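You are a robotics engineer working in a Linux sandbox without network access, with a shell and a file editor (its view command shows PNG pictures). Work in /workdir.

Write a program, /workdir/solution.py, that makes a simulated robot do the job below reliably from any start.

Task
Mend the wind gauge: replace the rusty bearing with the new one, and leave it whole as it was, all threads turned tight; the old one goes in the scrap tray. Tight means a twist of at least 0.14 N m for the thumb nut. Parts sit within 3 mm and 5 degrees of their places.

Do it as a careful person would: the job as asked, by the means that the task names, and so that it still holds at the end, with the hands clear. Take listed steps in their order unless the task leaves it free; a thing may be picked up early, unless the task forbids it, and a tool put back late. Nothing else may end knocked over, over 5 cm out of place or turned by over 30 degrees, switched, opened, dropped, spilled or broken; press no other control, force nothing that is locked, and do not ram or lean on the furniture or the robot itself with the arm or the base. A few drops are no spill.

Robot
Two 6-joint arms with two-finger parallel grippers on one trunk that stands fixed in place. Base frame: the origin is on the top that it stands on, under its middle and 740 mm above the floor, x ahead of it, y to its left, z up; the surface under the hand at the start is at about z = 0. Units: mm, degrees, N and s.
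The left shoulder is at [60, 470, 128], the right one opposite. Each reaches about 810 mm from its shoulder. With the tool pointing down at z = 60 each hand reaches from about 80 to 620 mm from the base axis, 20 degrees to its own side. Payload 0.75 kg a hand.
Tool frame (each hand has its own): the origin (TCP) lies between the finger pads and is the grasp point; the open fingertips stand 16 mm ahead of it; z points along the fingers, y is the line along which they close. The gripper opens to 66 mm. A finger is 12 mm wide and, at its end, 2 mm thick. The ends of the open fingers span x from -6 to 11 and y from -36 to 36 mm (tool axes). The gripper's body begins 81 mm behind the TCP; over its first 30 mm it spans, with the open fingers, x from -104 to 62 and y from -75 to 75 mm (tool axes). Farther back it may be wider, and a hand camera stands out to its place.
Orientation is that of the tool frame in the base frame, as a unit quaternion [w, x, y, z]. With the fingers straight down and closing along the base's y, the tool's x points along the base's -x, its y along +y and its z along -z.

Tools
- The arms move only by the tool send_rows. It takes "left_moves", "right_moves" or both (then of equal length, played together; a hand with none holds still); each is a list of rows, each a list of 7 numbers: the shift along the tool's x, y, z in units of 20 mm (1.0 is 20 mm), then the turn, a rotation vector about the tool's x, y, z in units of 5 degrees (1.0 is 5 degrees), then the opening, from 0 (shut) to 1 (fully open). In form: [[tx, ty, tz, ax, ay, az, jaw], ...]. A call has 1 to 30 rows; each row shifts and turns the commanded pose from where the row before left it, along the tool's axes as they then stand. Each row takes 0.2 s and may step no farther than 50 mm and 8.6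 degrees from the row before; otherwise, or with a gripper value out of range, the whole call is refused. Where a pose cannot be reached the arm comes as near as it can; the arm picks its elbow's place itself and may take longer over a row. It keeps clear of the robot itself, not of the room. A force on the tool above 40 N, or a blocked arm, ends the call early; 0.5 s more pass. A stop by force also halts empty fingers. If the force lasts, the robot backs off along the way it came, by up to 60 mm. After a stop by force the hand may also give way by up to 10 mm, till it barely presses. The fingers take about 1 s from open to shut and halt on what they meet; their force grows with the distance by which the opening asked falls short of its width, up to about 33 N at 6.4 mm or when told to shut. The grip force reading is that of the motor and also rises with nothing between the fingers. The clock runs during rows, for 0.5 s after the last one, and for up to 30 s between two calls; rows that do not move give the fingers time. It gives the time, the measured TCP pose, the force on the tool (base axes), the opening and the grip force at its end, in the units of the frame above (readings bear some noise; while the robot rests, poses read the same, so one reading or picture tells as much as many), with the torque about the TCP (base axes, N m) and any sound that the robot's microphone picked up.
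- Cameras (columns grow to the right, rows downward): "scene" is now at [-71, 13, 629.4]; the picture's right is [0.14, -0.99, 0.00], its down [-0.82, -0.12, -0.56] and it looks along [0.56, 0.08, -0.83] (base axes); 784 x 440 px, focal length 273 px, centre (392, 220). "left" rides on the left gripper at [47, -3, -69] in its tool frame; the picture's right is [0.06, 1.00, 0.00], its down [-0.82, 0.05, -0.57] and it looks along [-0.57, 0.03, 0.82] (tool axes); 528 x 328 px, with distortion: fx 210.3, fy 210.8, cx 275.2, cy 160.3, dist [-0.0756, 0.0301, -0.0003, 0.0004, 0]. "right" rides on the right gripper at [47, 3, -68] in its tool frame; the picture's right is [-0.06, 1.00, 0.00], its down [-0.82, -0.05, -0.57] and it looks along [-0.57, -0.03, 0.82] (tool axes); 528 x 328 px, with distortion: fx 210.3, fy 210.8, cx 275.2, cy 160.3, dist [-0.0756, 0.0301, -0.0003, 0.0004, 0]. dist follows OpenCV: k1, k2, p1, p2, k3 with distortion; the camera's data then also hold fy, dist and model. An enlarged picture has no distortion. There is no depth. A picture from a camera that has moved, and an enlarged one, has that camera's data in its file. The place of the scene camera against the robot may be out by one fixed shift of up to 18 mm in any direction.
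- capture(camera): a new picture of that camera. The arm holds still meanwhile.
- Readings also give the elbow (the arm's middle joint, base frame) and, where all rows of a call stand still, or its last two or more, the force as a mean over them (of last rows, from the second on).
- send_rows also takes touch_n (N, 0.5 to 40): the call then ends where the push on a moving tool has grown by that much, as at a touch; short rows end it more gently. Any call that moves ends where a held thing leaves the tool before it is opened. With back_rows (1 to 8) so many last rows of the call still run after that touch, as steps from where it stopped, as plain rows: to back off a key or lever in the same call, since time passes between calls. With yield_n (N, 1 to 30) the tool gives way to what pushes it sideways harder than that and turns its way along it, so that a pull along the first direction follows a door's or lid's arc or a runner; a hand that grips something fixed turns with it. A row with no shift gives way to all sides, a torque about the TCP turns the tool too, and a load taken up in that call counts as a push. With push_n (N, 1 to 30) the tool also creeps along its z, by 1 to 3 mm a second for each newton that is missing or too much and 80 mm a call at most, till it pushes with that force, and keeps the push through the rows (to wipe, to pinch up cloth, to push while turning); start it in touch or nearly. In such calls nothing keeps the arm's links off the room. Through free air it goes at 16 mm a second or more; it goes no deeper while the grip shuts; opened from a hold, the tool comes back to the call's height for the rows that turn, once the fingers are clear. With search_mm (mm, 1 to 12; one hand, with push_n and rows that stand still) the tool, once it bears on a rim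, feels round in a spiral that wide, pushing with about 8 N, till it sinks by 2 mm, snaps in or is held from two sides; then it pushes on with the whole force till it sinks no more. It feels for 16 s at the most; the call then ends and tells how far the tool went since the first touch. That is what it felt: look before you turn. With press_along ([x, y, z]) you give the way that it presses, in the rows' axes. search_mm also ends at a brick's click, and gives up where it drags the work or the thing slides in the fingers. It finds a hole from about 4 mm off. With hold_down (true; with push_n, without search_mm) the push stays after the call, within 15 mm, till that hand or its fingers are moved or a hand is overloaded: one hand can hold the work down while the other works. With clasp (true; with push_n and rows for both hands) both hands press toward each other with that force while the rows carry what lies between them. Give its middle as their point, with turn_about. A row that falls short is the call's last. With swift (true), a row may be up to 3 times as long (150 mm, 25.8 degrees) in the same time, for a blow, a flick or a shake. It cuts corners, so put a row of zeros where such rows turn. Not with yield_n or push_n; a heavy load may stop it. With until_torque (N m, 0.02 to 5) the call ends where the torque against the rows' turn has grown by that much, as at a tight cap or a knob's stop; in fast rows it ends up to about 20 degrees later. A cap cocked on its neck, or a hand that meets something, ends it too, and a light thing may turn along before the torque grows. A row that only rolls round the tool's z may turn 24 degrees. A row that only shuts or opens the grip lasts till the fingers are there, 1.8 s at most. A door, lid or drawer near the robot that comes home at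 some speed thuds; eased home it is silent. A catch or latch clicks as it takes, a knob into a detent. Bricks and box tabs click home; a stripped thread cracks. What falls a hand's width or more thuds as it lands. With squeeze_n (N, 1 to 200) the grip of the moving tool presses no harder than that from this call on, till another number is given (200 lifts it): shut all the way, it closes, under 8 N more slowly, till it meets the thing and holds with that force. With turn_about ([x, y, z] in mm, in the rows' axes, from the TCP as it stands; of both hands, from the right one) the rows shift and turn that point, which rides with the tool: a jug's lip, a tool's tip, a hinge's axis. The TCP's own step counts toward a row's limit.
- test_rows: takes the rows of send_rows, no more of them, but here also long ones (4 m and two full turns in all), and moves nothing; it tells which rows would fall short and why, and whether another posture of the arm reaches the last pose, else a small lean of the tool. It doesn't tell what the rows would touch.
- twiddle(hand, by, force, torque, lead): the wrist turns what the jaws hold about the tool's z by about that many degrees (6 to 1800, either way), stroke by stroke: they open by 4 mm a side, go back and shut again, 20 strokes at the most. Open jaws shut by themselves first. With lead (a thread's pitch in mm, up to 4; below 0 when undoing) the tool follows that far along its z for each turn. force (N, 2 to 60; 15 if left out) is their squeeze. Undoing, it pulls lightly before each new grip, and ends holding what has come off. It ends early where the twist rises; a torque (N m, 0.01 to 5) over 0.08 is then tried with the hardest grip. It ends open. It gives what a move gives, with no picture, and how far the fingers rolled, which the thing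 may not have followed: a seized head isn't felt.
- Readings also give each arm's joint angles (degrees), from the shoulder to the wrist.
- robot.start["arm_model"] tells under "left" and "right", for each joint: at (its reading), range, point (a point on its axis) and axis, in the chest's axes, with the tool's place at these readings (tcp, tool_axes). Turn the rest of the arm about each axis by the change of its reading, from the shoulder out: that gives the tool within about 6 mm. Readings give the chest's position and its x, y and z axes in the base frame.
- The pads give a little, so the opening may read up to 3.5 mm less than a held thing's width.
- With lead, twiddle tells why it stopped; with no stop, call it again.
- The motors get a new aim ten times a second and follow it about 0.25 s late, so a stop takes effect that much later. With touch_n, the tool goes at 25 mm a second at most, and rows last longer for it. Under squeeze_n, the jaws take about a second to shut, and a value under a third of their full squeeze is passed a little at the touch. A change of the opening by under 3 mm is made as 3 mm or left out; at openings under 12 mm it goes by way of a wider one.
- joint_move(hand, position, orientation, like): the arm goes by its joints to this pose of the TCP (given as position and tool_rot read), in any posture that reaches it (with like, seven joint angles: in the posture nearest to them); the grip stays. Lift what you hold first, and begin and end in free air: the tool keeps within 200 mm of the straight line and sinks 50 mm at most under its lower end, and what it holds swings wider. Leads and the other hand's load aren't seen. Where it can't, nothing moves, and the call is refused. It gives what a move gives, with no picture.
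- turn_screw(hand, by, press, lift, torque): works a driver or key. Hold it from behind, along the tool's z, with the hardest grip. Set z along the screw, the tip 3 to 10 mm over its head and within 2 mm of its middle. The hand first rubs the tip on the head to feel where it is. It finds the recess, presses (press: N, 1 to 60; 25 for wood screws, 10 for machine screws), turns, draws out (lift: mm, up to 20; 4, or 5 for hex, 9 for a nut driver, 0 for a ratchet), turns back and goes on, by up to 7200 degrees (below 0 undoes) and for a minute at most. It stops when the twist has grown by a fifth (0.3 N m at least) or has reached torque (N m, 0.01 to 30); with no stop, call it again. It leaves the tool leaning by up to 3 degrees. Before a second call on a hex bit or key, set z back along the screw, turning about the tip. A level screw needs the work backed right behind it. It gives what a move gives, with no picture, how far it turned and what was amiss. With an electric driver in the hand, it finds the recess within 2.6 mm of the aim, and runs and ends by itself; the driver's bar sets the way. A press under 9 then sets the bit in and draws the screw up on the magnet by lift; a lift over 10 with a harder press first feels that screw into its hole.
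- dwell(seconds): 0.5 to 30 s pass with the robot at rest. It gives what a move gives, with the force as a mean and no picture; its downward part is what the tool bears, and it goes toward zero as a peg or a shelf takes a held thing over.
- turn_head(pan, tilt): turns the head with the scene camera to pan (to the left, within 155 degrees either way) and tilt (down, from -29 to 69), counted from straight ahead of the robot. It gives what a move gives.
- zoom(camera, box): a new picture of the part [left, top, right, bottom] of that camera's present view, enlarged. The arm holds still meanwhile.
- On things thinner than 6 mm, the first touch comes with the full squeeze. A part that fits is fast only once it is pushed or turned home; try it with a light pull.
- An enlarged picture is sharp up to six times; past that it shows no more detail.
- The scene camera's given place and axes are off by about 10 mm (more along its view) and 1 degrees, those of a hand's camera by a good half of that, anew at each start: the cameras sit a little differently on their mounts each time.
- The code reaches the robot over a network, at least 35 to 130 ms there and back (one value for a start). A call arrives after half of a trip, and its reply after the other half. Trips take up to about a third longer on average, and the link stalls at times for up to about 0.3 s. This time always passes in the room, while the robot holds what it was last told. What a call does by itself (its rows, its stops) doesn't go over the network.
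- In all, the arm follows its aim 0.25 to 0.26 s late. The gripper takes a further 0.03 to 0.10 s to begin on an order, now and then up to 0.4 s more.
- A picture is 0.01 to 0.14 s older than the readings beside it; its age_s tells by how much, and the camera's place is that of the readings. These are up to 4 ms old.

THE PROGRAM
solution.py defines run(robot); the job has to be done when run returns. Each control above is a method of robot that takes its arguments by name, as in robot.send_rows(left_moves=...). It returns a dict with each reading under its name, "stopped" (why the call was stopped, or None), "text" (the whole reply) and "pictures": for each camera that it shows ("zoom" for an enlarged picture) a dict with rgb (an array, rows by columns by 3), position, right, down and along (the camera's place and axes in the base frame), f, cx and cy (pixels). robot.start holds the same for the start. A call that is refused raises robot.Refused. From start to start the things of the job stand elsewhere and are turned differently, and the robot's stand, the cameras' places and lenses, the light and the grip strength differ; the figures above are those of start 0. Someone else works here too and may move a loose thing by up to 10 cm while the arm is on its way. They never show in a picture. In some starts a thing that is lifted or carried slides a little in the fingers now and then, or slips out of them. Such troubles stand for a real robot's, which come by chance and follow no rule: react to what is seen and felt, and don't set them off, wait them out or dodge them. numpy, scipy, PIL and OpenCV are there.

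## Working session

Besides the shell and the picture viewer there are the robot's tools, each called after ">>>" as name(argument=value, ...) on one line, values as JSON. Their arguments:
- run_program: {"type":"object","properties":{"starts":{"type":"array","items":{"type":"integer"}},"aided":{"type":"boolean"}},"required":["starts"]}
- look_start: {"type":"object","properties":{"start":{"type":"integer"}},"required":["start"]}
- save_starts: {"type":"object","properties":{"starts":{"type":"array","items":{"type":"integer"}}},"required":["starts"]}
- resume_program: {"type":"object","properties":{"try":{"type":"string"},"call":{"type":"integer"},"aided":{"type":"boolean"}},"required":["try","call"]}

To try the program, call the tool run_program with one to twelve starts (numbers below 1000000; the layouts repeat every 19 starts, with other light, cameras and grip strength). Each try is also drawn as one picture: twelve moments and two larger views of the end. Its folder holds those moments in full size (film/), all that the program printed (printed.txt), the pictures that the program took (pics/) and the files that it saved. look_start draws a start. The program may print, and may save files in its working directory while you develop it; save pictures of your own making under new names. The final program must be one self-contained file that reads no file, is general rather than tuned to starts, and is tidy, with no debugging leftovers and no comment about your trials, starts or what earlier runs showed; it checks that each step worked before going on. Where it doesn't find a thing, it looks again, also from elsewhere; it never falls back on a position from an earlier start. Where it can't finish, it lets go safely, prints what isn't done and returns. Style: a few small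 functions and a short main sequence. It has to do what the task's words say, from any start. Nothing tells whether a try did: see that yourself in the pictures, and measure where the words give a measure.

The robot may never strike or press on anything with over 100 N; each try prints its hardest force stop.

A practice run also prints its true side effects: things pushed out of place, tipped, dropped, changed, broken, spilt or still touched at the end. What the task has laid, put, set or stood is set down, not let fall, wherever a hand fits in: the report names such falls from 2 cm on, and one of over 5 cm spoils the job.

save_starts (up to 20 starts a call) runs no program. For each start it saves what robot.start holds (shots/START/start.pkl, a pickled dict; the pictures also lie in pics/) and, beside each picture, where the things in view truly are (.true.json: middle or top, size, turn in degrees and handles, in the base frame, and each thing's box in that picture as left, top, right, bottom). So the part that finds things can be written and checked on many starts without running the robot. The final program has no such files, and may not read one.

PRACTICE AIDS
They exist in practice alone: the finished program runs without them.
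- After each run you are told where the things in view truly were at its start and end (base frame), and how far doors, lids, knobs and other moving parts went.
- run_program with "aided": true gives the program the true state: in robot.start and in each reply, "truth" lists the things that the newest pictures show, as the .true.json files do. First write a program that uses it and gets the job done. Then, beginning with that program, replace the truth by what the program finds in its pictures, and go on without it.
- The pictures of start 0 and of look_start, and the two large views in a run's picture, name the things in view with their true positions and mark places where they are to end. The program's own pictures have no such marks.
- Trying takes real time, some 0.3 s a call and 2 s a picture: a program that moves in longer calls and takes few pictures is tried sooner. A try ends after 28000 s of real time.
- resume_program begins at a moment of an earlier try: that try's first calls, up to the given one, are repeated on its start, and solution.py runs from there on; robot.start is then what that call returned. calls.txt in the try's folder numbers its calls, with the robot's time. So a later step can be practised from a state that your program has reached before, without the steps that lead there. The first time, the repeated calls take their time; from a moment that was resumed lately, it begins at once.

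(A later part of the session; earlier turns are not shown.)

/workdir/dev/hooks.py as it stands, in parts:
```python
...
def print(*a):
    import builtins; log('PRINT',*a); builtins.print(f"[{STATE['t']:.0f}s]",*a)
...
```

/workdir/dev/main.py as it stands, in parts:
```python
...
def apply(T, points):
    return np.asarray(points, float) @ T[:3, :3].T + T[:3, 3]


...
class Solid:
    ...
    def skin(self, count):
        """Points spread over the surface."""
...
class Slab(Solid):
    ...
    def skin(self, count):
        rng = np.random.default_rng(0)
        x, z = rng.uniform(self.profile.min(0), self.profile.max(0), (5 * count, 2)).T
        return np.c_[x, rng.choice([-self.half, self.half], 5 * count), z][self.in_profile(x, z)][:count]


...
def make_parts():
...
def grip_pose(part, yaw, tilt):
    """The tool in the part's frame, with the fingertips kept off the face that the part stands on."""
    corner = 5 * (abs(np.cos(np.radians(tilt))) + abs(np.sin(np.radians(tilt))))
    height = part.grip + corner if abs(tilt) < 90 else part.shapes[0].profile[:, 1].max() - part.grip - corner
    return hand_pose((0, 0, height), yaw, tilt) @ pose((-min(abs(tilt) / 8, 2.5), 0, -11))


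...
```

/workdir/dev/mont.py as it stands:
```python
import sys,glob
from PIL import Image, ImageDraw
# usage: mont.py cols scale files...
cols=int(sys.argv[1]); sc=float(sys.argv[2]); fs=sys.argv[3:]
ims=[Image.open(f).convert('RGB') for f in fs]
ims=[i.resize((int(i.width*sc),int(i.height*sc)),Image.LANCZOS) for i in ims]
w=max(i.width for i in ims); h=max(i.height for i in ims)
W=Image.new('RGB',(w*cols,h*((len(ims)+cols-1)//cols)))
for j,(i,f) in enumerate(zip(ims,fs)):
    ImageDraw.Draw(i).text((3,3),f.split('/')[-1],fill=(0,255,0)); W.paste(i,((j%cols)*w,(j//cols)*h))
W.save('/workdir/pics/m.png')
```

>>> run_program(starts=[39,40,41,43,46,49], aided=true)

```text
start 39: the program ran to its end; ended at 923 s after 611 calls; force stops 0; side effects: none; picture: runs/022_start39/film.png
truly, at the start (base frame, mm): new bearing middle [261.0, 274.0, 7.0], turned -24.0 degrees; wind vane middle [226.0, 66.0, 97.0], turned -90.0 degrees; long spacer middle [226.0, 60.0, 114.0], turned -90.0 degrees; brass bush middle [226.0, 60.0, 136.0], turned -90.0 degrees; cup rotor middle [224.0, 45.0, 162.0], turned -90.0 degrees; rain hood middle [226.0, 60.0, 174.0], turned -90.0 degrees; thumb nut middle [226.0, 60.0, 192.0], turned -90.0 degrees; rusty bearing middle [226.0, 60.0, 67.0], turned -90.0 degrees; scrap tray top [176.0, -270.0, 4.0], turned -90.0 degrees; scrap tray middle [176.0, -270.0, 15.0], turned -90.0 degrees; leaflet middle [465.0, 438.0, 133.0], turned -95.0 degrees
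truly, at the end (base frame, mm): new bearing middle [226.0, 59.0, 67.0], turned 16.0 degrees; wind vane middle [226.0, 66.0, 97.0], turned -90.0 degrees; long spacer middle [226.0, 60.0, 114.0], turned -81.0 degrees; brass bush middle [226.0, 60.0, 136.0], turned -34.0 degrees; cup rotor middle [224.0, 44.0, 162.0], turned -91.0 degrees; rain hood middle [226.0, 60.0, 174.0], turned -80.0 degrees; thumb nut middle [226.0, 60.0, 192.0], turned 144.0 degrees; rusty bearing middle [180.0, -270.0, 11.0], turned 9.0 degrees; scrap tray top [176.0, -270.0, 4.0], turned -90.0 degrees; leaflet middle [465.0, 438.0, 133.0], turned -95.0 degrees; scrap tray middle [176.0, -270.0, 15.0], turned -90.0 degrees
[913s] The wind gauge is mended.

start 40: the program ran to its end; ended at 931 s after 627 calls; force stops 0; side effects: none; picture: runs/022_start40/film.png
truly, at the start (base frame, mm): new bearing middle [75.0, 272.0, 7.0], turned 36.0 degrees; wind vane middle [226.0, 166.0, 97.0], turned -90.0 degrees; long spacer middle [226.0, 160.0, 114.0], turned -90.0 degrees; brass bush middle [226.0, 160.0, 136.0], turned -90.0 degrees; cup rotor middle [224.0, 145.0, 162.0], turned -90.0 degrees; rain hood middle [226.0, 160.0, 174.0], turned -90.0 degrees; thumb nut middle [226.0, 160.0, 192.0], turned -90.0 degrees; rusty bearing middle [226.0, 160.0, 67.0], turned -90.0 degrees; scrap tray top [176.0, -170.0, 4.0], turned -90.0 degrees; leaflet middle [485.0, 425.0, 133.0], turned -81.0 degrees
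truly, at the end (base frame, mm): new bearing middle [226.0, 159.0, 67.0], turned 76.0 degrees; wind vane middle [226.0, 166.0, 97.0], turned -90.0 degrees; long spacer middle [226.0, 160.0, 114.0], turned -83.0 degrees; brass bush middle [226.0, 160.0, 136.0], turned -120.0 degrees; cup rotor middle [224.0, 145.0, 162.0], turned -90.0 degrees; rain hood middle [226.0, 159.0, 174.0], turned -20.0 degrees; thumb nut middle [226.0, 160.0, 192.0], turned 145.0 degrees; rusty bearing middle [177.0, -166.0, 11.0], turned 2.0 degrees; scrap tray top [176.0, -166.0, 4.0], turned -90.0 degrees; leaflet middle [485.0, 425.0, 133.0], turned -81.0 degrees
[460s] Starting over: the new bearing slipped out.
[922s] The wind gauge is mended.

start 41: the program ran to its end; ended at 365 s after 213 calls; force stops 0; side effects: gauge rotor is still touched; picture: runs/022_start41/film.png
truly, at the start (base frame, mm): new bearing middle [196.0, 348.0, 7.0], turned 146.0 degrees; wind vane middle [226.0, 116.0, 97.0], turned -90.0 degrees; long spacer middle [226.0, 110.0, 114.0], turned -90.0 degrees; brass bush middle [226.0, 110.0, 136.0], turned -90.0 degrees; cup rotor middle [224.0, 95.0, 162.0], turned -90.0 degrees; rain hood middle [226.0, 110.0, 174.0], turned -90.0 degrees; thumb nut middle [226.0, 110.0, 192.0], turned -90.0 degrees; rusty bearing middle [226.0, 110.0, 67.0], turned -90.0 degrees; scrap tray top [176.0, -220.0, 4.0], turned -90.0 degrees; leaflet middle [413.0, 414.0, 133.0], turned -90.0 degrees; scrap tray middle [176.0, -220.0, 15.0], turned -90.0 degrees
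truly, at the end (base frame, mm): new bearing middle [196.0, 348.0, 7.0], turned 146.0 degrees; wind vane middle [226.0, 116.0, 97.0], turned -90.0 degrees; long spacer middle [226.0, 110.0, 114.0], turned -90.0 degrees; brass bush middle [226.0, 110.0, 136.0], turned -90.0 degrees; cup rotor middle [226.0, 96.0, 340.0], turned -99.0 degrees; rain hood middle [380.0, 56.0, 8.0], turned -50.0 degrees; thumb nut middle [139.0, 236.0, 9.0], turned 9.0 degrees; rusty bearing middle [226.0, 110.0, 67.0], turned -90.0 degrees; scrap tray top [176.0, -220.0, 4.0], turned -90.0 degrees; leaflet middle [413.0, 414.0, 133.0], turned -90.0 degrees
[268s] Starting over: the rotor sits askew in the fingers.
[274s] Starting over: the rotor sits askew in the fingers.
[282s] Starting over: the rotor sits askew in the fingers.
[289s] Starting over: the rotor sits askew in the fingers.
[296s] Starting over: the rotor sits askew in the fingers.
[304s] Starting over: the rotor sits askew in the fingers.
[311s] Starting over: the rotor sits askew in the fingers.
[319s] Starting over: the rotor sits askew in the fingers.
[326s] Starting over: the rotor sits askew in the fingers.
[332s] Starting over: the rotor sits askew in the fingers.
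[339s] Starting over: the rotor sits askew in the fingers.
[347s] Starting over: the rotor sits askew in the fingers.
[347s] Giving up: the rotor can't be moved to its place. Not done: take off the rotor, take off the bush, take off the spacer, take off the vane, put the rusty bearing in its place, put the new bearing in its place, put the vane in its place, put the spacer in its place, put the bush in its place, put the rotor in its place, put the hood in its place, put the nut in its place.
[352s] The left hand isn't clear yet: the rotor sits askew in the fingers.
[359s] The left hand isn't clear yet: the rotor sits askew in the fingers.
[364s] The left hand isn't clear yet: the rotor sits askew in the fingers.

start 43: the program ran to its end; ended at 1020 s after 659 calls; force stops 0; side effects: none; picture: runs/022_start43/film.png
truly, at the start (base frame, mm): new bearing middle [57.0, 278.0, 7.0], turned -73.0 degrees; wind vane middle [226.0, 66.0, 97.0], turned -90.0 degrees; long spacer middle [226.0, 60.0, 114.0], turned -90.0 degrees; brass bush middle [226.0, 60.0, 136.0], turned -90.0 degrees; cup rotor middle [224.0, 45.0, 162.0], turned -90.0 degrees; rain hood middle [226.0, 60.0, 174.0], turned -90.0 degrees; thumb nut middle [226.0, 60.0, 192.0], turned -90.0 degrees; rusty bearing middle [226.0, 60.0, 67.0], turned -90.0 degrees; scrap tray top [176.0, -270.0, 4.0], turned -90.0 degrees; scrap tray middle [176.0, -270.0, 15.0], turned -90.0 degrees; leaflet middle [392.0, 515.0, 133.0], turned -93.0 degrees
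truly, at the end (base frame, mm): new bearing middle [226.0, 60.0, 67.0], turned 44.0 degrees; wind vane middle [226.0, 66.0, 97.0], turned -91.0 degrees; long spacer middle [226.0, 60.0, 114.0], turned -99.0 degrees; brass bush middle [226.0, 60.0, 136.0], turned -39.0 degrees; cup rotor middle [224.0, 44.0, 162.0], turned -89.0 degrees; rain hood middle [226.0, 60.0, 174.0], turned -20.0 degrees; thumb nut middle [226.0, 60.0, 192.0], turned 137.0 degrees; rusty bearing middle [178.0, -269.0, 11.0], turned 1.0 degrees; scrap tray top [176.0, -270.0, 4.0], turned -90.0 degrees; leaflet middle [392.0, 515.0, 133.0], turned -93.0 degrees; scrap tray middle [176.0, -270.0, 15.0], turned -90.0 degrees
[252s] Starting over: the rotor sits askew in the fingers.
[513s] Starting over: the vane isn't where it was.
[553s] Starting over: the vane sits askew in the fingers.
[1010s] The wind gauge is mended.

start 46: the program ran to its end; ended at 924 s after 585 calls; force stops 0; side effects: none; picture: runs/022_start46/film.png
truly, at the start (base frame, mm): new bearing middle [198.0, 399.0, 7.0], turned -62.0 degrees; wind vane middle [276.0, 116.0, 97.0], turned -90.0 degrees; long spacer middle [276.0, 110.0, 114.0], turned -90.0 degrees; brass bush middle [276.0, 110.0, 136.0], turned -90.0 degrees; cup rotor middle [274.0, 95.0, 162.0], turned -90.0 degrees; rain hood middle [276.0, 110.0, 174.0], turned -90.0 degrees; thumb nut middle [276.0, 110.0, 192.0], turned -90.0 degrees; rusty bearing middle [276.0, 110.0, 67.0], turned -90.0 degrees; scrap tray top [226.0, -220.0, 4.0], turned -90.0 degrees; leaflet middle [470.0, 488.0, 133.0], turned -93.0 degrees; scrap tray middle [226.0, -220.0, 15.0], turned -90.0 degrees
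truly, at the end (base frame, mm): new bearing middle [276.0, 110.0, 67.0], turned 48.0 degrees; wind vane middle [276.0, 116.0, 97.0], turned -90.0 degrees; long spacer middle [277.0, 110.0, 114.0], turned -71.0 degrees; brass bush middle [276.0, 110.0, 136.0], turned -113.0 degrees; cup rotor middle [274.0, 95.0, 162.0], turned -89.0 degrees; rain hood middle [277.0, 110.0, 174.0], turned -63.0 degrees; thumb nut middle [276.0, 110.0, 192.0], turned 152.0 degrees; rusty bearing middle [231.0, -221.0, 11.0], turned -132.0 degrees; scrap tray top [226.0, -222.0, 4.0], turned -90.0 degrees; leaflet middle [470.0, 488.0, 133.0], turned -93.0 degrees; scrap tray middle [226.0, -222.0, 15.0], turned -90.0 degrees
[439s] Starting over: the left arm was stopped.
[914s] The wind gauge is mended.

start 49: the program ran to its end; ended at 922 s after 623 calls; force stops 0; side effects: none; picture: runs/022_start49/film.png
truly, at the start (base frame, mm): new bearing middle [233.0, 248.0, 7.0], turned 80.0 degrees; wind vane middle [226.0, 116.0, 97.0], turned -90.0 degrees; long spacer middle [226.0, 110.0, 114.0], turned -90.0 degrees; brass bush middle [226.0, 110.0, 136.0], turned -90.0 degrees; cup rotor middle [224.0, 95.0, 162.0], turned -90.0 degrees; rain hood middle [226.0, 110.0, 174.0], turned -90.0 degrees; thumb nut middle [226.0, 110.0, 192.0], turned -90.0 degrees; rusty bearing middle [226.0, 110.0, 67.0], turned -90.0 degrees; scrap tray top [176.0, -220.0, 4.0], turned -90.0 degrees; leaflet middle [436.0, 494.0, 133.0], turned -79.0 degrees; scrap tray middle [176.0, -220.0, 15.0], turned -90.0 degrees
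truly, at the end (base frame, mm): new bearing middle [226.0, 109.0, 67.0], turned 98.0 degrees; wind vane middle [226.0, 116.0, 97.0], turned -90.0 degrees; long spacer middle [226.0, 110.0, 114.0], turned -81.0 degrees; brass bush middle [226.0, 110.0, 136.0], turned -83.0 degrees; cup rotor middle [223.0, 94.0, 162.0], turned -91.0 degrees; rain hood middle [226.0, 110.0, 174.0], turned -20.0 degrees; thumb nut middle [226.0, 110.0, 192.0], turned 145.0 degrees; rusty bearing middle [186.0, -219.0, 11.0], turned 11.0 degrees; scrap tray top [176.0, -220.0, 4.0], turned -90.0 degrees; leaflet middle [436.0, 494.0, 133.0], turned -79.0 degrees
[912s] The wind gauge is mended.
```

```bash
cd /workdir; awk '/==== rotor aside/{f=1} f' runs/022_start41/log.txt | cut -c1-200 | head -70
```

```text
[250s c144] ==== rotor aside
[250s c146] plan left tilt 10 [227.22 108.92 142.89] -> [440. 120.   0.] shunned 0 rest 0->0 cpu 1.4
[250s c146] > reach_for left rotor
[255s c147]   move l [-52.2 524.4 230.    2.   11.6  -0. ] miss [0.56 0.75 1.28] 0.3deg F [-10.6  11.6  -7.9] o56.7 
[257s c148]   move l [-65.1 397.4 230.  -15.1  10.   -0. ] miss [-0.48 -0.88  0.21] 0.6deg F [ 4.4 -9.   4.3] o56.7 
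[258s c149]   move l [-65.1 397.4 213.7 -15.1  10.   -0. ] miss [-0.67  0.98  0.16] 0.1deg F [ 3.8 -9.4  3.9] o56.7 
[258s c150]   fit39 blue+white+steel+rust+orange+b q=0.78 c=0.66 d=[ 0.1   0.15 -0.03 -0.02 -0.03  0.  ] |z|=0.2
[258s c151]   fit40 black q=0.84 c=0.73 d=[ 0.03  0.62 -0.36 -0.    0.    0.02] |z|=1.0
[263s c152]   move l [-65.1 396.7 163.4 -15.1  10.    0. ] miss [ 1.14  0.19 -2.73] 0.4deg F [ 1.  -1.2  4.4] o56.7 
[264s c153]   move l [-65.1 396.7 163.4 -15.1  10.    0. ] miss [-1.84  0.22  1.37] 0.3deg F [ 0.5  0.1 -5.7] o56.7 
[265s c154]   move l [-65.1 396.7 163.4 -15.1  10.    0. ] miss [ 0.73  0.17 -0.12] 0.2deg F [-4.8  7.7 -2. ] o56.7 
[265s c154] > grasp left rotor
[266s c155] > lift left
[268s c156]   move l [-65.3 400.5 230.  -14.8  10.7  -0. ] miss [0.97 1.71 1.42] 0.4deg F [-0.7  1.1 -5.8] o29.0 
[268s c157]   fit41 black q=0.64 c=0.80 d=[ 0.86  3.21 -1.83 -2.48  0.71 -7.08] |z|=3.6
[268s c157]   fit42 black q=0.64 c=0.80 d=[ 1.05  3.78 -1.31 -1.64  1.58 -7.55] |z|=1.4
[268s c157]   fit43 black q=0.65 c=0.80 d=[ 1.05  3.78 -1.31 -1.61  1.61 -7.56] |z|=1.0
[268s c157] hold True [ 1.04  3.72 -1.19 -1.64  1.73 -7.73] o 29.0 truth ([223.0, 98.0, 230.0], -97.0, 3)
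[268s c157] > set_down left 
[268s c157] > hover left  
[268s c157] PRINT Starting over: the rotor sits askew in the fingers.
[268s c157] > recover rotor
[268s c157] > free_hand left
[273s c159]   move l [-65.1 399.8 240.5 -14.7  10.8   0.2] miss [-0.15 -0.01  1.92] 0.1deg F [-2.2  3.4 -5.9] o29.0 
[273s c159] > lift left
[274s c160]   move l [-65.1 399.8 242.4 -14.7  10.9   0.2] miss [ 0.12 -0.08  0.31] 0.1deg F [-2.6  3.  -5.2] o29.0 
[274s c161]   fit44 black q=0.65 c=0.80 d=[-0.01  0.01 -0.02 -0.15  0.1  -0.11] |z|=0.1
[274s c161]   fit45 black q=0.65 c=0.81 d=[-0.    0.03  0.02 -0.2   0.06 -0.1 ] |z|=0.0
[274s c161]   fit46 black q=0.65 c=0.80 d=[-0.01 -0.01 -0.05 -0.08  0.17 -0.13] |z|=0.0
[274s c161] hold True [ 1.04  3.75 -1.17 -1.84  1.8  -7.84] o 29.0 truth ([223.0, 97.0, 241.0], -97.0, 4)
[274s c161] > set_down left 
[274s c161] > hover left  
[274s c161] PRINT Starting over: the rotor sits askew in the fingers.
[274s c161] > recover rotor
[274s c161] > free_hand left
[280s c163]   move l [-65.  400.4 251.8 -14.6  11.1   0.2] miss [0.56 0.8  0.6 ] 0.1deg F [-4.3  7.1 -6.8] o29.0 
[280s c163] > lift left
[282s c164]   move l [-64.9 399.9 252.4 -14.7  11.1   0.2] miss [ 0.13 -0.09  0.17] 0.0deg F [-4.8  8.3 -5.8] o29.0 
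[282s c165]   fit47 black q=0.65 c=0.80 d=[-0.01  0.    0.02 -0.16  0.01 -0.1 ] |z|=0.1
[282s c165]   fit48 black q=0.66 c=0.80 d=[-0.01  0.01  0.04 -0.18 -0.01 -0.09] |z|=0.0
[282s c165]   fit49 black q=0.65 c=0.80 d=[-0.01 -0.01  0.01 -0.17  0.01 -0.1 ] |z|=0.0
[282s c165] hold True [ 1.04  3.77 -1.13 -2.02  1.8  -7.93] o 29.0 truth ([224.0, 98.0, 251.0], -97.0, 4)
[282s c165] > set_down left 
[282s c165] > hover left  
[282s c165] PRINT Starting over: the rotor sits askew in the fingers.
[282s c165] > recover rotor
[282s c165] > free_hand left
[288s c167]   move l [-64.8 400.8 261.1 -14.7  11.3   0.2] miss [-0.15  0.43  0.5 ] 0.1deg F [-5.6  8.1 -6.9] o29.0 
[288s c167] > lift left
[289s c168]   move l [-64.8 400.4 261.6 -14.8  11.2   0.2] miss [ 0.   -0.11  0.07] 0.0deg F [-3.8  5.  -3.3] o29.0 
[289s c169]   fit50 black q=0.66 c=0.81 d=[ 0.01 -0.01 -0.02 -0.07  0.04 -0.09] |z|=0.0
[289s c169]   fit51 black q=0.65 c=0.81 d=[ 0.   -0.05 -0.06 -0.06  0.09 -0.1 ] |z|=0.0
[289s c169]   fit52 black q=0.65 c=0.81 d=[-0.   -0.06 -0.08 -0.04  0.12 -0.11] |z|=0.0
[289s c169] hold True [ 1.04  3.76 -1.15 -2.09  1.84 -8.02] o 29.0 truth ([224.0, 98.0, 260.0], -97.0, 4)
[289s c169] > set_down left 
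[289s c169] > hover left  
[289s c169] PRINT Starting over: the rotor sits askew in the fingers.
[289s c169] > recover rotor
[289s c169] > free_hand left
[295s c171]   move l [-64.8 400.8 270.2 -14.8  11.3   0.2] miss [ 0.08 -0.47 -0.6 ] 0.1deg F [-5.2  8.6 -6. ] o29.0 
[295s c171] > lift left
[296s c172]   move l [-64.8 401.2 269.6 -14.9  11.3   0.2] miss [ 0.14 -0.13  0.1 ] 0.0deg F [-3.9  7.2 -5.3] o29.0 
[296s c173]   fit53 black q=0.64 c=0.79 d=[-0.   -0.03 -0.05 -0.07  0.04 -0.09] |z|=0.1
[296s c173]   fit54 black q=0.64 c=0.79 d=[-0.   -0.04 -0.06 -0.07  0.05 -0.09] |z|=0.0
[296s c173]   fit55 black q=0.64 c=0.79 d=[-0.   -0.04 -0.06 -0.06  0.05 -0.09] |z|=0.0
[296s c173] hold True [ 1.04  3.73 -1.19 -2.16  1.88 -8.1 ] o 29.0 truth ([225.0, 97.0, 268.0], -98.0, 4)
[296s c173] > set_down left 
[296s c173] > hover left  
[296s c173] PRINT Starting over: the rotor sits askew in the fingers.
[296s c173] > recover rotor
```

```bash
cd /workdir && grep -E "plan|PRINT|hold|====" runs/022_start43/log.txt | cut -c1-190 | sed -n 8,70p; echo; grep -B14 -A6 "PRINT Starting" runs/022_start46/log.txt | cut -c1-220
```

```text
[228s c132] hold True [-0.01  0.25 -0.13  0.41  0.28 -0.27] o 42.9 truth ([142.0, 204.0, 38.0], -80.0, 1)
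[234s c137] ==== rotor aside
[234s c139] plan left tilt 10 [224.17  64.88 142.83] -> [440.  90.   0.] shunned 0 rest 0->0 cpu 1.6
[252s c151] hold True [ 1.55  4.55 -1.31  0.21  0.27 -7.56] o 28.9 truth ([222.0, 47.0, 227.0], -97.0, 2)
[252s c151] PRINT Starting over: the rotor sits askew in the fingers.
[258s c155] hold True [ 1.6   4.6  -1.38  0.13  0.16 -7.55] o 28.9 truth ([223.0, 47.0, 237.0], -97.0, 2)
[267s c159] hold True [ 1.57  4.6  -1.53 -0.47 -0.18 -7.58] o 28.9 truth ([482.0, 135.0, 46.0], -21.0, 1)
[287s c173] ==== bush aside
[287s c175] plan right tilt 15 [223.81  66.14 130.  ] -> [ 200. -120.    0.] shunned 0 rest 0->0 cpu 1.2
[311s c185] hold True [ 0.16  0.07  1.01 -0.2  -0.03  0.12] o 26.9 truth ([225.0, 58.0, 218.0], -89.0, 0)
[316s c189] hold True [ 0.08 -0.16 -1.89  0.12 -0.13  0.12] o 26.9 truth ([200.0, -126.0, 35.0], -88.0, 1)
[322s c194] ==== spacer aside
[332s c199] plan left tilt 15 [223.81  66.14  98.  ] -> [320. 150.   0.] shunned 2 rest 0->0 cpu 1.0
[353s c214] hold True [-0.01 -0.04 -0.16  0.11  0.17  0.03] o 20.7 truth ([226.0, 62.0, 213.0], -91.0, 0)
[358s c218] hold True [ 0.01 -0.06 -0.21  0.12  0.15  0.03] o 20.7 truth ([323.0, 143.0, 49.0], -51.0, 1)
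[364s c223] ==== vane aside
[364s c225] plan left tilt 30 [223.58  66.21  74.43] -> [350. -60.   0.] shunned 2 rest 0->0 cpu 1.5
[379s c234] hold True [ 0.61  0.43  0.59 -0.44  0.58  0.57] o 29.6 truth ([227.0, 66.0, 228.0], -90.0, 0)
[385s c238] hold True [ 0.54  0.39  0.57 -0.42  0.67  0.79] o 29.6 truth ([353.0, -61.0, 56.0], -101.0, 1)
[391s c243] ==== rusty bearing home
[404s c248] plan right tilt 30 [223.81  66.14  60.  ] -> [ 172.07 -266.54    1.63] shunned 0 rest 0->0 cpu 0.1
[424s c261] hold True [ 0.3   1.34  0.27 -0.37  0.3  -0.24] o 33.5 truth ([225.0, 59.0, 216.0], -90.0, 0)
[430s c265] hold True [ 0.3   1.21  0.13 -0.26  0.22 -0.24] o 33.5 truth ([172.0, -272.0, 79.0], 0.0, 0)
[433s c269] hold True [ 0.31  1.25  0.13 -0.18  0.18 -0.24] o 33.5 truth ([178.0, -270.0, 40.0], 1.0, 0)
[438s c274] ==== new bearing home
[451s c282] plan left tilt 30 [ 54.05 285.55   1.06] -> [223.81  66.14  60.  ] shunned 4 rest 0->0 cpu 0.2
[475s c295] hold True [ 1.82 -0.28  0.71 -0.32 -0.11 -0.02] o 31.6 truth ([58.0, 280.0, 214.0], -75.0, 0)
[481s c299] hold True [ 2.18 -0.33  0.75 -0.36 -0.41 -0.02] o 31.6 truth ([227.0, 59.0, 211.0], 45.0, 0)
[485s c305] hold True [ 2.2  -0.33  0.76 -0.35 -0.44 -0.02] o 31.6 truth ([226.0, 60.0, 212.0], 45.0, 0)
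[506s c322] ==== vane home
[506s c324] plan left tilt 30 [350.35 -60.75  -0.44] -> [223.81  66.14  74.  ] shunned 4 rest 0->0 cpu 0.1
[513s c328] PRINT Starting over: the vane isn't where it was.
[526s c338] plan left tilt 30 [370.57   2.86   0.49] -> [223.81  66.14  74.  ] shunned 6 rest 0->0 cpu 0.1
[553s c350] hold True [ 0.6   0.5  -0.12 -0.17  0.02 -0.27] o 30.8 truth ([376.0, 3.0, 224.0], -101.0, 0)
[553s c350] PRINT Starting over: the vane sits askew in the fingers.
[557s c354] hold True [ 0.57  0.47 -0.09 -0.23 -0.   -0.34] o 30.8 truth ([376.0, 3.0, 230.0], -100.0, 0)
[562s c358] hold True [ 0.61  0.47 -0.17 -0.29 -0.01 -0.37] o 30.8 truth ([324.0, -62.0, 54.0], -120.0, 0)
[583s c375] plan right tilt 30 [318.87 -63.41   0.55] -> [223.81  66.14  74.  ] shunned 0 rest 0->0 cpu 0.1
[606s c384] hold True [-0.55  0.15  1.   -0.22 -0.71  0.18] o 30.4 truth ([326.0, -65.0, 226.0], -119.0, 1)
[608s c387] hold True [-0.92  0.19  0.88 -0.23 -0.39  0.31] o 30.4 truth ([228.0, 64.0, 229.0], -91.0, 0)
[612s c393] hold True [-1.08  0.22  0.82 -0.26 -0.27  0.34] o 30.4 truth ([226.0, 66.0, 228.0], -91.0, 0)
[630s c407] ==== spacer home
[641s c412] plan left tilt 15 [320.33 149.19   0.02] -> [223.81  66.14  98.  ] shunned 8 rest 0->0 cpu 0.1
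[660s c423] hold True [ 0.17 -0.19  0.02  0.69 -0.14  0.04] o 20.3 truth ([323.0, 144.0, 214.0], -70.0, 0)
[662s c426] hold True [ 0.16 -0.24 -0.04  0.64 -0.15  0.04] o 20.3 truth ([223.0, 60.0, 223.0], -101.0, 0)
[669s c434] hold True [ 0.14 -0.23 -0.05  0.66 -0.09  0.04] o 20.3 truth ([225.0, 61.0, 223.0], -101.0, 0)
[682s c445] ==== bush home
[692s c450] plan right tilt 15 [ 200.93 -118.36    0.37] -> [223.81  66.14 130.  ] shunned 0 rest 0->0 cpu 0.1
[709s c460] hold True [ 0.33  0.23  0.63  0.21 -0.26  0.22] o 28.9 truth ([199.0, -124.0, 213.0], -88.0, 1)
[712s c463] hold True [ 0.26  0.17  0.64  0.09 -0.19  0.22] o 28.9 truth ([226.0, 60.0, 215.0], -39.0, 0)
[723s c476] hold True [ 0.24  0.14  0.67  0.1  -0.17  0.22] o 28.9 truth ([226.0, 59.0, 213.0], -38.0, 0)
[736s c487] ==== rotor home
[750s c493] plan left tilt 10 [469.75 146.72  -0.25] -> [223.81  66.14 142.  ] shunned 8 rest 0->0 cpu 0.1
[771s c504] hold True [ 2.08  6.26  2.2   0.2  -0.7  -6.95] o 28.9 truth ([477.0, 137.0, 231.0], -27.0, 0)
[777s c508] hold True [ 2.05  6.27  2.14  0.84 -0.7  -7.  ] o 28.9 truth ([223.0, 46.0, 227.0], -90.0, 1)
[790s c520] hold True [ 2.    6.21  2.08  0.66 -0.78 -7.23] o 28.9 truth ([225.0, 45.0, 224.0], -91.0, 1)
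[803s c530] ==== hood home
[803s c532] plan left tilt 10 [140.71 208.8    0.1 ] -> [223.81  66.14 166.  ] shunned 8 rest 0->0 cpu 0.1
[821s c543] hold True [-0.01  0.35  0.35  0.4   0.18 -0.02] o 42.9 truth ([143.0, 203.0, 219.0], -79.0, 0)
[825s c547] hold True [ 0.01  0.54  0.47  0.83  0.17 -0.02] o 42.9 truth ([227.0, 59.0, 214.0], -20.0, 0)
[832s c554] hold True [ 0.02  0.55  0.47  0.82  0.11 -0.02] o 42.9 truth ([226.0, 60.0, 212.0], -20.0, 1)
[842s c564] ==== nut home
[842s c566] plan left tilt 0 [381.47 149.52   0.35] -> [223.81  66.14 184.  ] shunned 8 rest 0->0 cpu 0.0

[413s c254]   move r [ 54.2 294.   19.9 -46.3  30.7   0.2] miss [1.2  1.51 3.36] 0.6deg F [-0.3  0.8 10. ] o33.6 
[413s c254] > let_go right 
[415s c256]   move r [ 54.1 295.5  61.4 -46.   31.2   0.3] miss [ 0.73 -0.07  0.79] 0.4deg F [-1.  -0.7 -7.2] o44.8 
[415s c257]   fit67 rust q=0.74 c=0.75 d=[ 2.32  0.91  1.25  0.   -0.    0.  ] |z|=1.0
[415s c257] done rusty bearing [ 238.03 -232.1     3.44] -41.7 truth ([231.0, -221.0, 11.0], -132.0, 0)
[415s c257] ==== new bearing home
[418s c258]   move r [ 54.  295.9 230.  -46.4  31.3   0.5] miss [-1.27 -2.06 -1.2 ] 0.4deg F [ 0.7  0.  -6.6] o44.8 
[428s c262] plan left tilt 30 [214.57 387.28   0.13] -> [293.52  97.31  60.  ] shunned 0 rest 0->0 cpu 0.1
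[428s c262] > reach_for left new bearing
[435s c263]   move l [ -27.1  176.1  230.  -102.9   30.     0. ] miss [1.3  1.37 0.33] 1.1deg F [0.  0.7 2.2] o58.9 
[437s c264]   move l [ -27.1  176.1   70.7 -102.9   30.     0. ] miss [ 2.85  0.01 -0.04] 0.7deg F [0.9 0.  3.7] o58.9 
[437s c265]   fit68 steel+seal q=0.73 c=0.69 d=[-3.42  0.48  0.3  -0.   -0.    0.  ] |z|=0.6
[439s c266]   ! send_rows None ["left hand out of reach, approached as far as the arm can: row 3 (row 3: the arm would meet the robot's body; short by 10.0 mm and 0.0 degrees)"]
[439s c266]   move l [ -27.5  172.9   43.  -102.5   30.     0. ] miss [ 3.35 -0.68 11.17] 0.4deg F [ 1.4 -0.6  4.2] o58.9 STOPPED
[439s c266] PRINT Starting over: the left arm was stopped.
[439s c266] > recover new bearing
[439s c266] > free_hand left
[441s c267]   move l [ -27.1  176.1  230.  -103.    29.8    0.3] miss [-1.75  0.07 -1.42] 0.9deg F [ 0.   0.3 -5. ] o58.9 
[451s c270] > free_hand right
[451s c270] > locate new bearing
[451s c272]   fit69 steel+seal q=0.24 c=0.46 d=[-3.53  0.4  -2.16  0.    0.   -0.  ] |z|=2.8
```

```bash
cd /workdir && python3 dev/mont.py 2 1.2 runs/022_start41/fit040.jpg runs/022_start41/fit041.jpg runs/022_start41/film/$(ls runs/022_start41/film | tail -1) && ls runs/022_start41/film runs/022_start41 | head -40 && grep -h "hold True" runs/022_start{39,40,46,49}/log.txt | awk '{print}' | grep -c . ; for r in 39 40 46 49; do awk '/==== rotor/{f=1} /==== (bush|hood)/{f=0} f' runs/022_start$r/log.txt | grep -E "plan|hold|move . .* 163" | cut -c1-150 | head -12; done
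```

```text
runs/022_start41:
calls.txt
film
film.png
fit000.jpg
fit001.jpg
fit002.jpg
fit003.jpg
fit004.jpg
fit005.jpg
fit006.jpg
fit007.jpg
fit008.jpg
fit009.jpg
fit010.jpg
fit011.jpg
fit012.jpg
fit013.jpg
fit014.jpg
fit015.jpg
fit016.jpg
fit017.jpg
fit018.jpg
fit019.jpg
fit020.jpg
fit021.jpg
fit022.jpg
fit023.jpg
fit024.jpg
fit025.jpg
fit026.jpg
fit027.jpg
fit028.jpg
fit029.jpg
fit030.jpg
fit031.jpg
fit032.jpg
fit033.jpg
fit034.jpg
fit035.jpg
144
[249s c156] plan left tilt 10 [233.    58.1  143.09] -> [170. 300.   0.] shunned 0 rest 0->0 cpu 1.4
[261s c162]   move l [-67.2 445.5 163.5 -12.1  10.    0. ] miss [ 0.2  -1.77  0.62] 0.3deg F [ 0.  -1.4  3.9] o56.7 
[262s c163]   move l [-67.2 445.5 163.5 -12.1  10.    0. ] miss [-0.58  0.09 -0.77] 0.2deg F [  4.6 -11.5   0.8] o56.7 
[265s c166] hold True [ 1.48  4.22 -1.04 -0.78  0.46 -7.62] o 29.0 truth ([222.0, 46.0, 229.0], -97.0, 3)
[273s c170] hold True [ 1.62  4.14 -1.63 -0.95 -0.32 -7.13] o 29.0 truth ([163.0, 285.0, 49.0], -81.0, 1)
[644s c436] plan left tilt 10 [170.51 298.57   1.06] -> [232.67  59.03 142.  ] shunned 0 rest 0->0 cpu 0.1
[661s c446] hold True [ 2.16  5.71  0.95  0.08 -0.64 -7.06] o 28.7 truth ([158.0, 291.0, 227.0], -89.0, 0)
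[666s c449] hold True [ 2.23  5.71  0.98  0.09 -0.97 -7.08] o 28.7 truth ([224.0, 46.0, 229.0], -91.0, 1)
[674s c455] hold True [ 2.22  5.68  0.96  0.01 -0.99 -7.1 ] o 28.7 truth ([224.0, 45.0, 224.0], -91.0, 1)
[255s c166] plan left tilt 10 [229.15 167.98 142.95] -> [350.  30.   0.] shunned 0 rest 0->0 cpu 1.6
[267s c172]   move l [-60.7 345.3 163.5 -18.4  10.    0. ] miss [0.76 1.24 2.58] 0.2deg F [-0.2 -1.   3.9] o56.9 
[268s c173]   move l [-60.7 345.3 163.5 -18.4  10.    0. ] miss [ 0.85  0.66 -0.2 ] 0.3deg F [ 1.5 -1.6  4.3] o56.9 
[269s c174]   move l [-60.7 345.3 163.5 -18.4  10.    0. ] miss [-0.79  0.52  0.79] 0.3deg F [-4.4  7.1 -3.4] o56.9 
[270s c175]   move l [-60.7 345.3 163.5 -18.4  10.    0. ] miss [ 0.75 -0.05 -1.1 ] 0.3deg F [-0.4 -3.7  3. ] o56.9 
[271s c176]   move l [-60.7 345.3 163.5 -18.4  10.    0. ] miss [0.22 0.66 0.58] 0.3deg F [-3.3  6.2 -4.1] o56.9 
[275s c179] hold True [ 1.02  3.14 -2.67 -2.08  1.37 -7.85] o 28.9 truth ([222.0, 146.0, 227.0], -98.0, 3)
[282s c183] hold True [  1.11   3.33  -2.91  -4.55   2.04 -10.26] o 28.6 truth ([341.0, 8.0, 50.0], -103.0, 5)
[663s c465] plan left tilt 10 [349.4   29.42  -1.93] -> [228.7  168.91 142.  ] shunned 3 rest 0->0 cpu 0.0
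[681s c476] hold True [ 1.83  5.14 -0.19  0.26  0.34 -7.71] o 28.8 truth ([338.0, 11.0, 230.0], -108.0, 0)
[686s c479] hold True [ 1.9   5.33 -0.19  0.61  0.43 -7.85] o 28.8 truth ([224.0, 146.0, 227.0], -90.0, 1)
[691s c484] hold True [ 1.86  5.26 -0.16  0.29  0.46 -7.9 ] o 28.8 truth ([223.0, 145.0, 225.0], -91.0, 1)
[243s c141] plan left tilt 10 [293.89  96.34 142.95] -> [470. 120.   0.] shunned 0 rest 0->0 cpu 1.4
[255s c147]   move l [-57.9 439.8 163.4 -21.6  10.   -0. ] miss [-0.62 -0.   -0.83] 0.2deg F [ 0.  -0.4  4.9] o54.4 
[259s c150] hold True [ 1.42  4.71 -0.43  0.15  0.8  -7.17] o 29.1 truth ([273.0, 96.0, 232.0], -97.0, 2)
[268s c154] hold True [ 1.39  4.77 -0.39 -0.65  0.95 -7.41] o 28.8 truth ([466.0, 129.0, 49.0], -1.0, 1)
[638s c416] plan left tilt 10 [471.14 118.79  -1.87] -> [293.52  97.31 142.  ] shunned 3 rest 0->0 cpu 0.0
[658s c427] hold True [ 1.97  5.91  0.6   0.02 -0.43 -7.39] o 28.8 truth ([458.0, 121.0, 229.0], -7.0, 0)
[664s c430] hold True [ 1.97  5.99  0.66  0.23 -0.44 -7.38] o 28.8 truth ([274.0, 93.0, 227.0], -89.0, 1)
[670s c436] hold True [ 1.85  5.85  0.54  0.44 -0.61 -7.44] o 28.8 truth ([275.0, 96.0, 225.0], -90.0, 1)
[250s c152] plan left tilt 10 [229.73 111.54 142.8 ] -> [230. 360.   0.] shunned 0 rest 0->0 cpu 1.6
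[263s c158]   move l [-64.6 395.4 163.  -15.2  10.   -0. ] miss [-0.48  1.5  -0.04] 0.4deg F [ 1.9 -1.8  5.5] o56.8 
[264s c159]   move l [-64.6 395.4 163.  -15.2  10.   -0. ] miss [ 0.74 -1.88  1.12] 0.7deg F [-2.1  4.6 -1.5] o56.7 
[265s c160]   move l [-64.6 395.4 163.  -15.2  10.   -0. ] miss [-2.24  0.98  1.15] 0.4deg F [ 2.7 -9.8  1.5] o56.7 
[266s c161]   move l [-64.6 395.4 163.  -15.2  10.   -0. ] miss [-0.89  0.98 -0.2 ] 0.1deg F [-0.3 -0.5  5.7] o56.6 
[267s c162]   move l [-64.6 395.4 163.  -15.2  10.   -0. ] miss [-0.17 -0.63 -0.34] 0.3deg F [-4.4  6.8 -1.1] o56.6 
[270s c165] hold True [ 1.54  4.56 -0.9  -0.03  0.44 -7.25] o 28.8 truth ([223.0, 97.0, 233.0], -97.0, 2)
[278s c169] hold True [ 1.56  4.69 -1.16  0.11  0.08 -7.25] o 28.8 truth ([233.0, 346.0, 50.0], -40.0, 1)
[620s c433] plan left tilt 10 [230.38 358.92   0.91] -> [229.28 112.8  142.  ] shunned 0 rest 0->0 cpu 0.0
[639s c443] hold True [ 1.79  5.25 -0.14 -0.28 -0.77 -6.42] o 28.8 truth ([228.0, 347.0, 224.0], -45.0, 0)
[644s c446] hold True [ 1.88  5.42  0.04  0.04 -0.34 -6.6 ] o 28.8 truth ([224.0, 95.0, 227.0], -91.0, 1)
[658s c459] hold True [ 1.88  5.46  0.13  0.   -0.07 -6.82] o 28.8 truth ([224.0, 96.0, 226.0], -90.0, 1)
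```

View /workdir/pics/m.png

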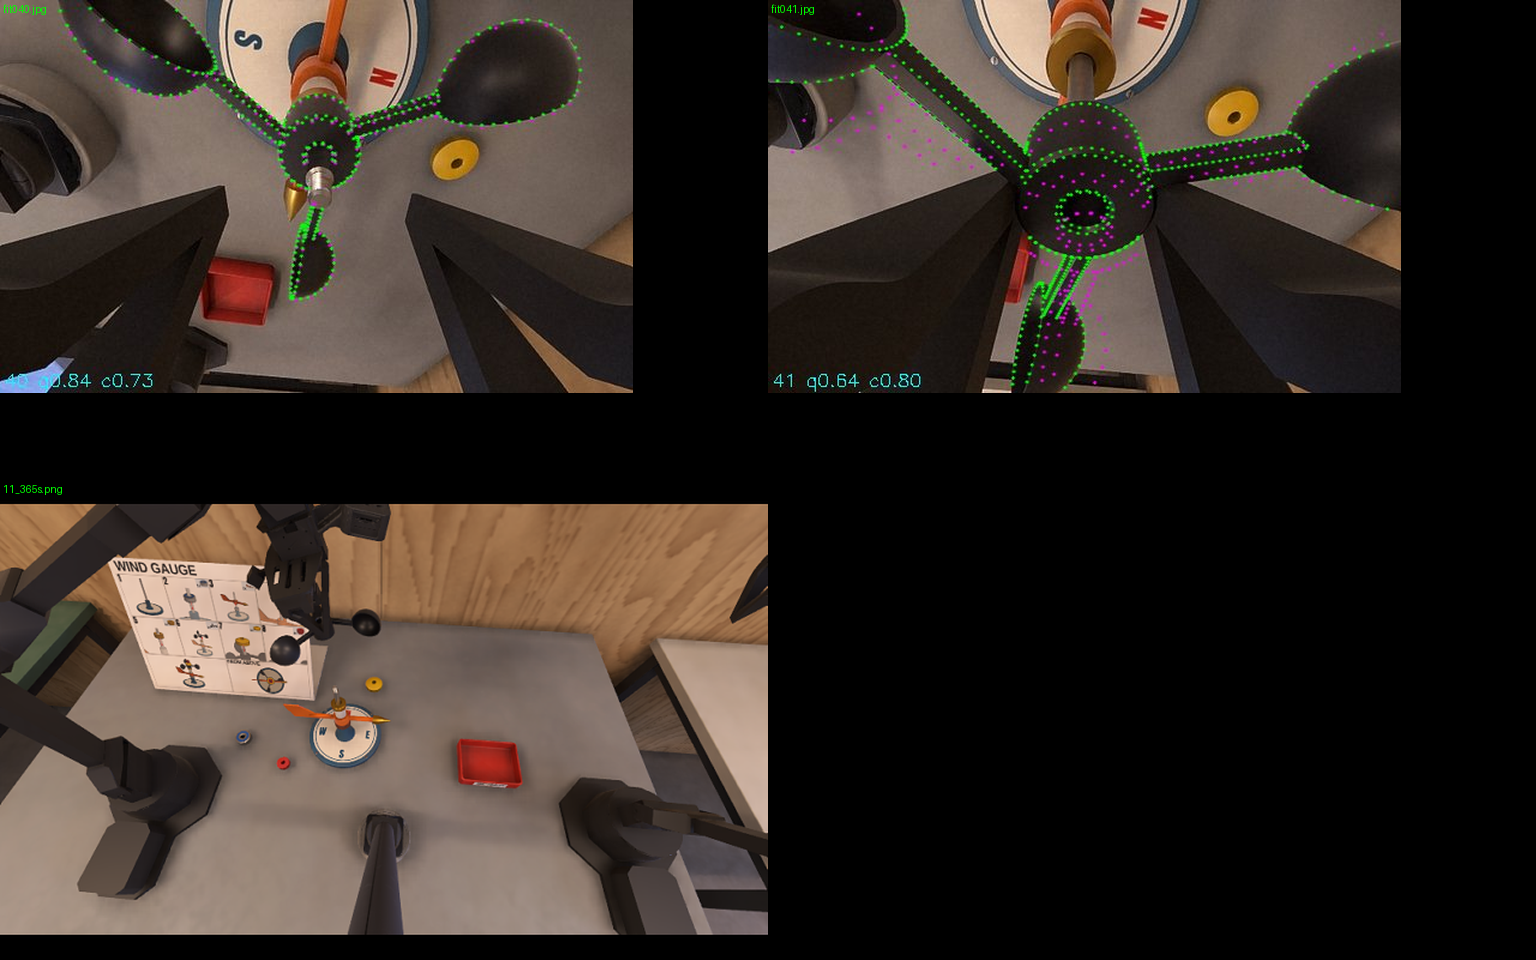

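```bash
cd /workdir && for r in runs/01[5689]* runs/02*; do [ -f $r/log.txt ] && awk -v r=$r '/==== rotor/{f=1;n=0;m=0} /==== (bush|hood)/{f=0} f&&/plan/{p=$4" tilt "$6} f&&/move/{mv=$0} f&&/> grasp/{g=mv} f&&/hold True/&&!n{n=1; sub(/.*move /,"",g); h=$0; sub(/.*hold True/,"",h); print substr(r,6), p, substr(g,1,42), substr(h,1,55)}' $r/log.txt; done; cat dev/sim_plan.py | head -50
```

```text
016_start10 right tilt 20 r [ 70.9 553.4 164.7  29.   20.    0. ] mi  [ 0.38  1.14 -1.68 -0.2   0.2  -9.43] o 29.0 truth ([2
016_start10 right tilt 20 r [ 29.9 405.1  18.1   0.1  20.    0. ] mi  [ 0.47  1.48  0.5  -0.96  0.24 -8.84] o 29.0 truth ([3
016_start4 left tilt 20 l [-59.1 417.  164.   39.6  20.    0. ] mi  [ 0.44 -0.49 -0.82  0.17  0.99 -7.69] o 30.1 truth ([2
016_start4 left tilt 20 l [-40.5 540.6  18.2  10.   20.    0. ] mi  [ 0.63 -0.66  2.42  0.35  0.17 -6.73] o 30.1 truth ([4
018_start19 left tilt 20 l [-54.4 377.7 163.9  35.3  20.    0. ] mi  [ 0.77 -0.92  1.46  0.05  0.19 -7.62] o 30.1 truth ([2
018_start25 left tilt 20 l [-61.5 354.4 164.   42.1  20.    0. ] mi  [ 0.33 -0.25 -2.27  0.64  1.22 -7.31] o 30.2 truth ([2
018_start25 left tilt 20 l [-59.8 578.8  18.6   8.9  20.    0. ] mi  [ 0.51 -0.33  0.41  0.69  0.3  -7.95] o 30.2 truth ([3
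018_start26 left tilt 20 l [-67.8 436.8 164.2  49.   20.    0. ] mi  [ 0.67 -0.7  -0.69  0.25  0.26 -7.46] o 30.2 truth ([2
018_start26 left tilt 20 l [-37.9 521.6  17.9   7.1  20.    0. ] mi  [ 0.5  -0.38  3.02  1.44 -0.44 -7.01] o 30.2 truth ([4
018_start28 right tilt 20 r [ 58.4 508.2 163.7  41.4  20.   -0. ] mi  [ 0.46  1.4   2.11 -0.18  0.25 -8.14] o 29.3 truth ([3
019_start19 left tilt 10 l [-54.3 378.6 163.4 -24.9  10.    0. ] mi  [ 1.06  3.69 -1.   -1.65  1.52 -7.76] o 28.9 truth ([2
019_start19 left tilt 10 l [-49.5 538.4  18.5  20.3  10.    0. ] mi  [ 1.72  5.16 -0.9  -0.08 -0.47 -7.56] o 28.8 truth ([4
019_start23 left tilt 10 l [-59.4 418.3 163.3 -20.4  10.    0. ] mi  [ 1.18  3.4  -2.38 -1.15  0.85 -7.41] o 29.0 truth ([2
020_start23 left tilt 10 l [-59.4 418.1 163.6 -20.2  10.    0. ] mi  [ 1.04  3.58 -1.65 -1.07  1.54 -7.67] o 29.0 truth ([2
020_start28 right tilt 10 r [ 58.4 511.4 163.1 -18.7  10.    0. ] mi  [-3.6  -0.79 -2.98 -0.09 -0.1  -5.62] o 30.8 truth ([3
020_start28 right tilt 10 r [ 29.3 469.2  19.9  22.5  10.    0. ] mi  [-5.39 -0.97  0.23 -0.    0.68 -6.08] o 30.8 truth ([4
021_start26 left tilt 10 l [-67.8 437.1 163.4 -11.3  10.    0. ] mi  [ 1.24  3.87 -1.11 -1.31  1.23 -7.68] o 28.8 truth ([2
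021_start26 left tilt 10 l [-38.1 519.7  18.4  47.9  10.    0. ] mi  [  1.61   3.83 -14.32 -10.68   2.61 -13.05] o 28.6 tru
022_start39 left tilt 10 l [-67.2 445.5 163.5 -12.1  10.    0. ] mi  [ 1.48  4.22 -1.04 -0.78  0.46 -7.62] o 29.0 truth ([2
022_start39 left tilt 10 l [-57.1 203.2  22.1 -12.6  10.   -0. ] mi  [ 2.16  5.71  0.95  0.08 -0.64 -7.06] o 28.7 truth ([1
022_start40 left tilt 10 l [-60.7 345.3 163.5 -18.4  10.    0. ] mi  [ 1.02  3.14 -2.67 -2.08  1.37 -7.85] o 28.9 truth ([2
022_start40 left tilt 10 l [-56.7 526.5  18.4 -32.4  10.   -0. ] mi  [ 1.83  5.14 -0.19  0.26  0.34 -7.71] o 28.8 truth ([3
022_start41 left tilt 10 l [-65.1 396.7 163.4 -15.1  10.    0. ] mi  [ 1.04  3.72 -1.19 -1.64  1.73 -7.73] o 29.0 truth ([2
022_start43 left tilt 10 l [-67.9 435.8 163.3 -11.3  10.   -0. ] mi  [ 1.55  4.55 -1.31  0.21  0.27 -7.56] o 28.9 truth ([2
022_start43 left tilt 10 l [-38.1 520.3  18.6  28.4  10.   -0. ] mi  [ 2.08  6.26  2.2   0.2  -0.7  -6.95] o 28.9 truth ([4
022_start46 left tilt 10 l [-57.9 439.8 163.4 -21.6  10.   -0. ] mi  [ 1.42  4.71 -0.43  0.15  0.8  -7.17] o 29.1 truth ([2
022_start46 left tilt 10 l [-40.6 539.8  19.   50.8  10.    0. ] mi  [ 1.97  5.91  0.6   0.02 -0.43 -7.39] o 28.8 truth ([4
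022_start49 left tilt 10 l [-64.6 395.4 163.  -15.2  10.   -0. ] mi  [ 1.54  4.56 -0.9  -0.03  0.44 -7.25] o 28.8 truth ([2
022_start49 left tilt 10 l [-33.1 201.9  22.2   5.5  10.   -0. ] mi  [ 1.79  5.25 -0.14 -0.28 -0.77 -6.42] o 28.8 truth ([2
import sys,pickle,time,os; os.environ['OMP_NUM_THREADS']='1'; sys.path.insert(0,'/workdir/dev')
from main import *
np.set_printoptions(precision=0,suppress=True,linewidth=200)
L=pickle.load(open('/workdir/dev/layouts.pkl','rb'))
def leafpts(c,yaw):
    u,v=grid(np.linspace(-230,230,30),np.arange(-104,105,8)).reshape(-1,3).T[:2]; return apply(pose([*c[:2],0])@turn('z',yaw),np.c_[u,v,287-2.76*np.abs(v)])
def mk(n):
    class R: pass
    r=R(); r.start=pickle.load(open(f'/workdir/shots/{n}/start.pkl','rb')); J=Bench([Arm(r,s) for s in('left','right')]); l=L[n]
    J.base.pose=pose([*l['G'],0])@turn('z',-90); J.tray.pose=pose([*l['tray'],0])@turn('z',-90)
    for p in J.parts[1:]: p.pose=J.seat(p)
    J.new.pose=pose([*l['b'][:2],0])
    lf=l['leaf'] or dict(centre=[480,500],yaw=-85); J.leaflet=leafpts(lf['centre'],lf['yaw'])
    return J
def show(J,p,goal,quiet=False):
    t=time.time(); a,g,to=J.next_leg(p,goal); T=p.pose@g; U=to@g
    if not quiet: print(f'  {p.name:13s} {a.side[0]} tilt {180-lean(g):.0f} rest {p.rest(p.pose)}>{p.rest(to)} rel {heading(-g[:2,0]):.0f} to',to[:3,3],'q',a.joints(T),a.joints(U),f'{time.time()-t:.1f}s')
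    p.pose=to
    return (not p.rest(to) if goal is None else norm((to-goal)[:3,3])<1),a,g
def strip(J,quiet=False):
    for p in J.parts[:1:-1]: show(J,p,None,quiet)
    while not show(J,J.old,J.tray.pose@up(4),quiet)[0]: pass
if __name__=='__main__':
  for n in map(int,sys.argv[1:]):
    J=mk(n); print(n,L[n]['G'],L[n]['b'])
    try:
        strip(J)
        for p in J.parts[:1]+J.parts[2:]:
            while not show(J,p,J.seat(p))[0]: pass
    except Trouble as e: print('  TROUBLE',e)
```

```bash
cd /workdir/dev && cat > t_rot.py <<'E'
from main import *
P={p.name:p for p in make_parts()}; r=P['rotor']
pts=np.vstack([apply(s.frame,s.skin(4000)) for s in r.shapes[1:] if isinstance(s,Slab)])
def depth(grip):
    Q=apply(inv(grip),pts); x,y,back=Q[:,0],np.abs(Q[:,1])-15,16-Q[:,2]
    inside=(back>0)&(y>0)&(y<1.55+0.45*back)
    d=np.minimum(x-(-2.6-0.33*back),(7.6+0.196*back)-x)
    return np.minimum(d,y+0.0)[inside].max(), d[inside].max()
for h in (4,8,11):
    r.grip=h
    for tilt in (20,10):
        print(h,tilt,' '.join(f'{y}:{depth(grip_pose(r,y,tilt))[1]:.1f}' for y in range(-30,90,10)))
E
python3 t_rot.py
```

```text
4 20 -30:3.4 -20:7.6 -10:9.4 0:9.3 10:8.2 20:7.1 30:9.5 40:9.2 50:8.4 60:5.3 70:2.2 80:0.6
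4 10 -30:4.2 -20:8.6 -10:9.4 0:9.6 10:7.5 20:6.3 30:8.9 40:8.6 50:9.0 60:5.9 70:2.9 80:1.3
8 20 -30:3.6 -20:7.4 -10:7.8 0:8.4 10:6.1 20:5.0 30:7.4 40:7.0 50:8.2 60:5.4 70:2.4 80:0.7
8 10 -30:3.6 -20:7.5 -10:7.9 0:8.6 10:6.0 20:4.8 30:7.4 40:7.0 50:8.4 60:5.3 70:2.3 80:0.7
11 20 -30:3.7 -20:7.2 -10:6.2 0:7.1 10:4.5 20:3.4 30:5.8 40:7.0 50:7.5 60:5.5 70:2.5 80:0.8
11 10 -30:3.1 -20:6.9 -10:6.8 0:7.8 10:4.9 20:3.7 30:6.3 40:6.5 50:7.8 60:4.8 70:1.8 80:0.2
```

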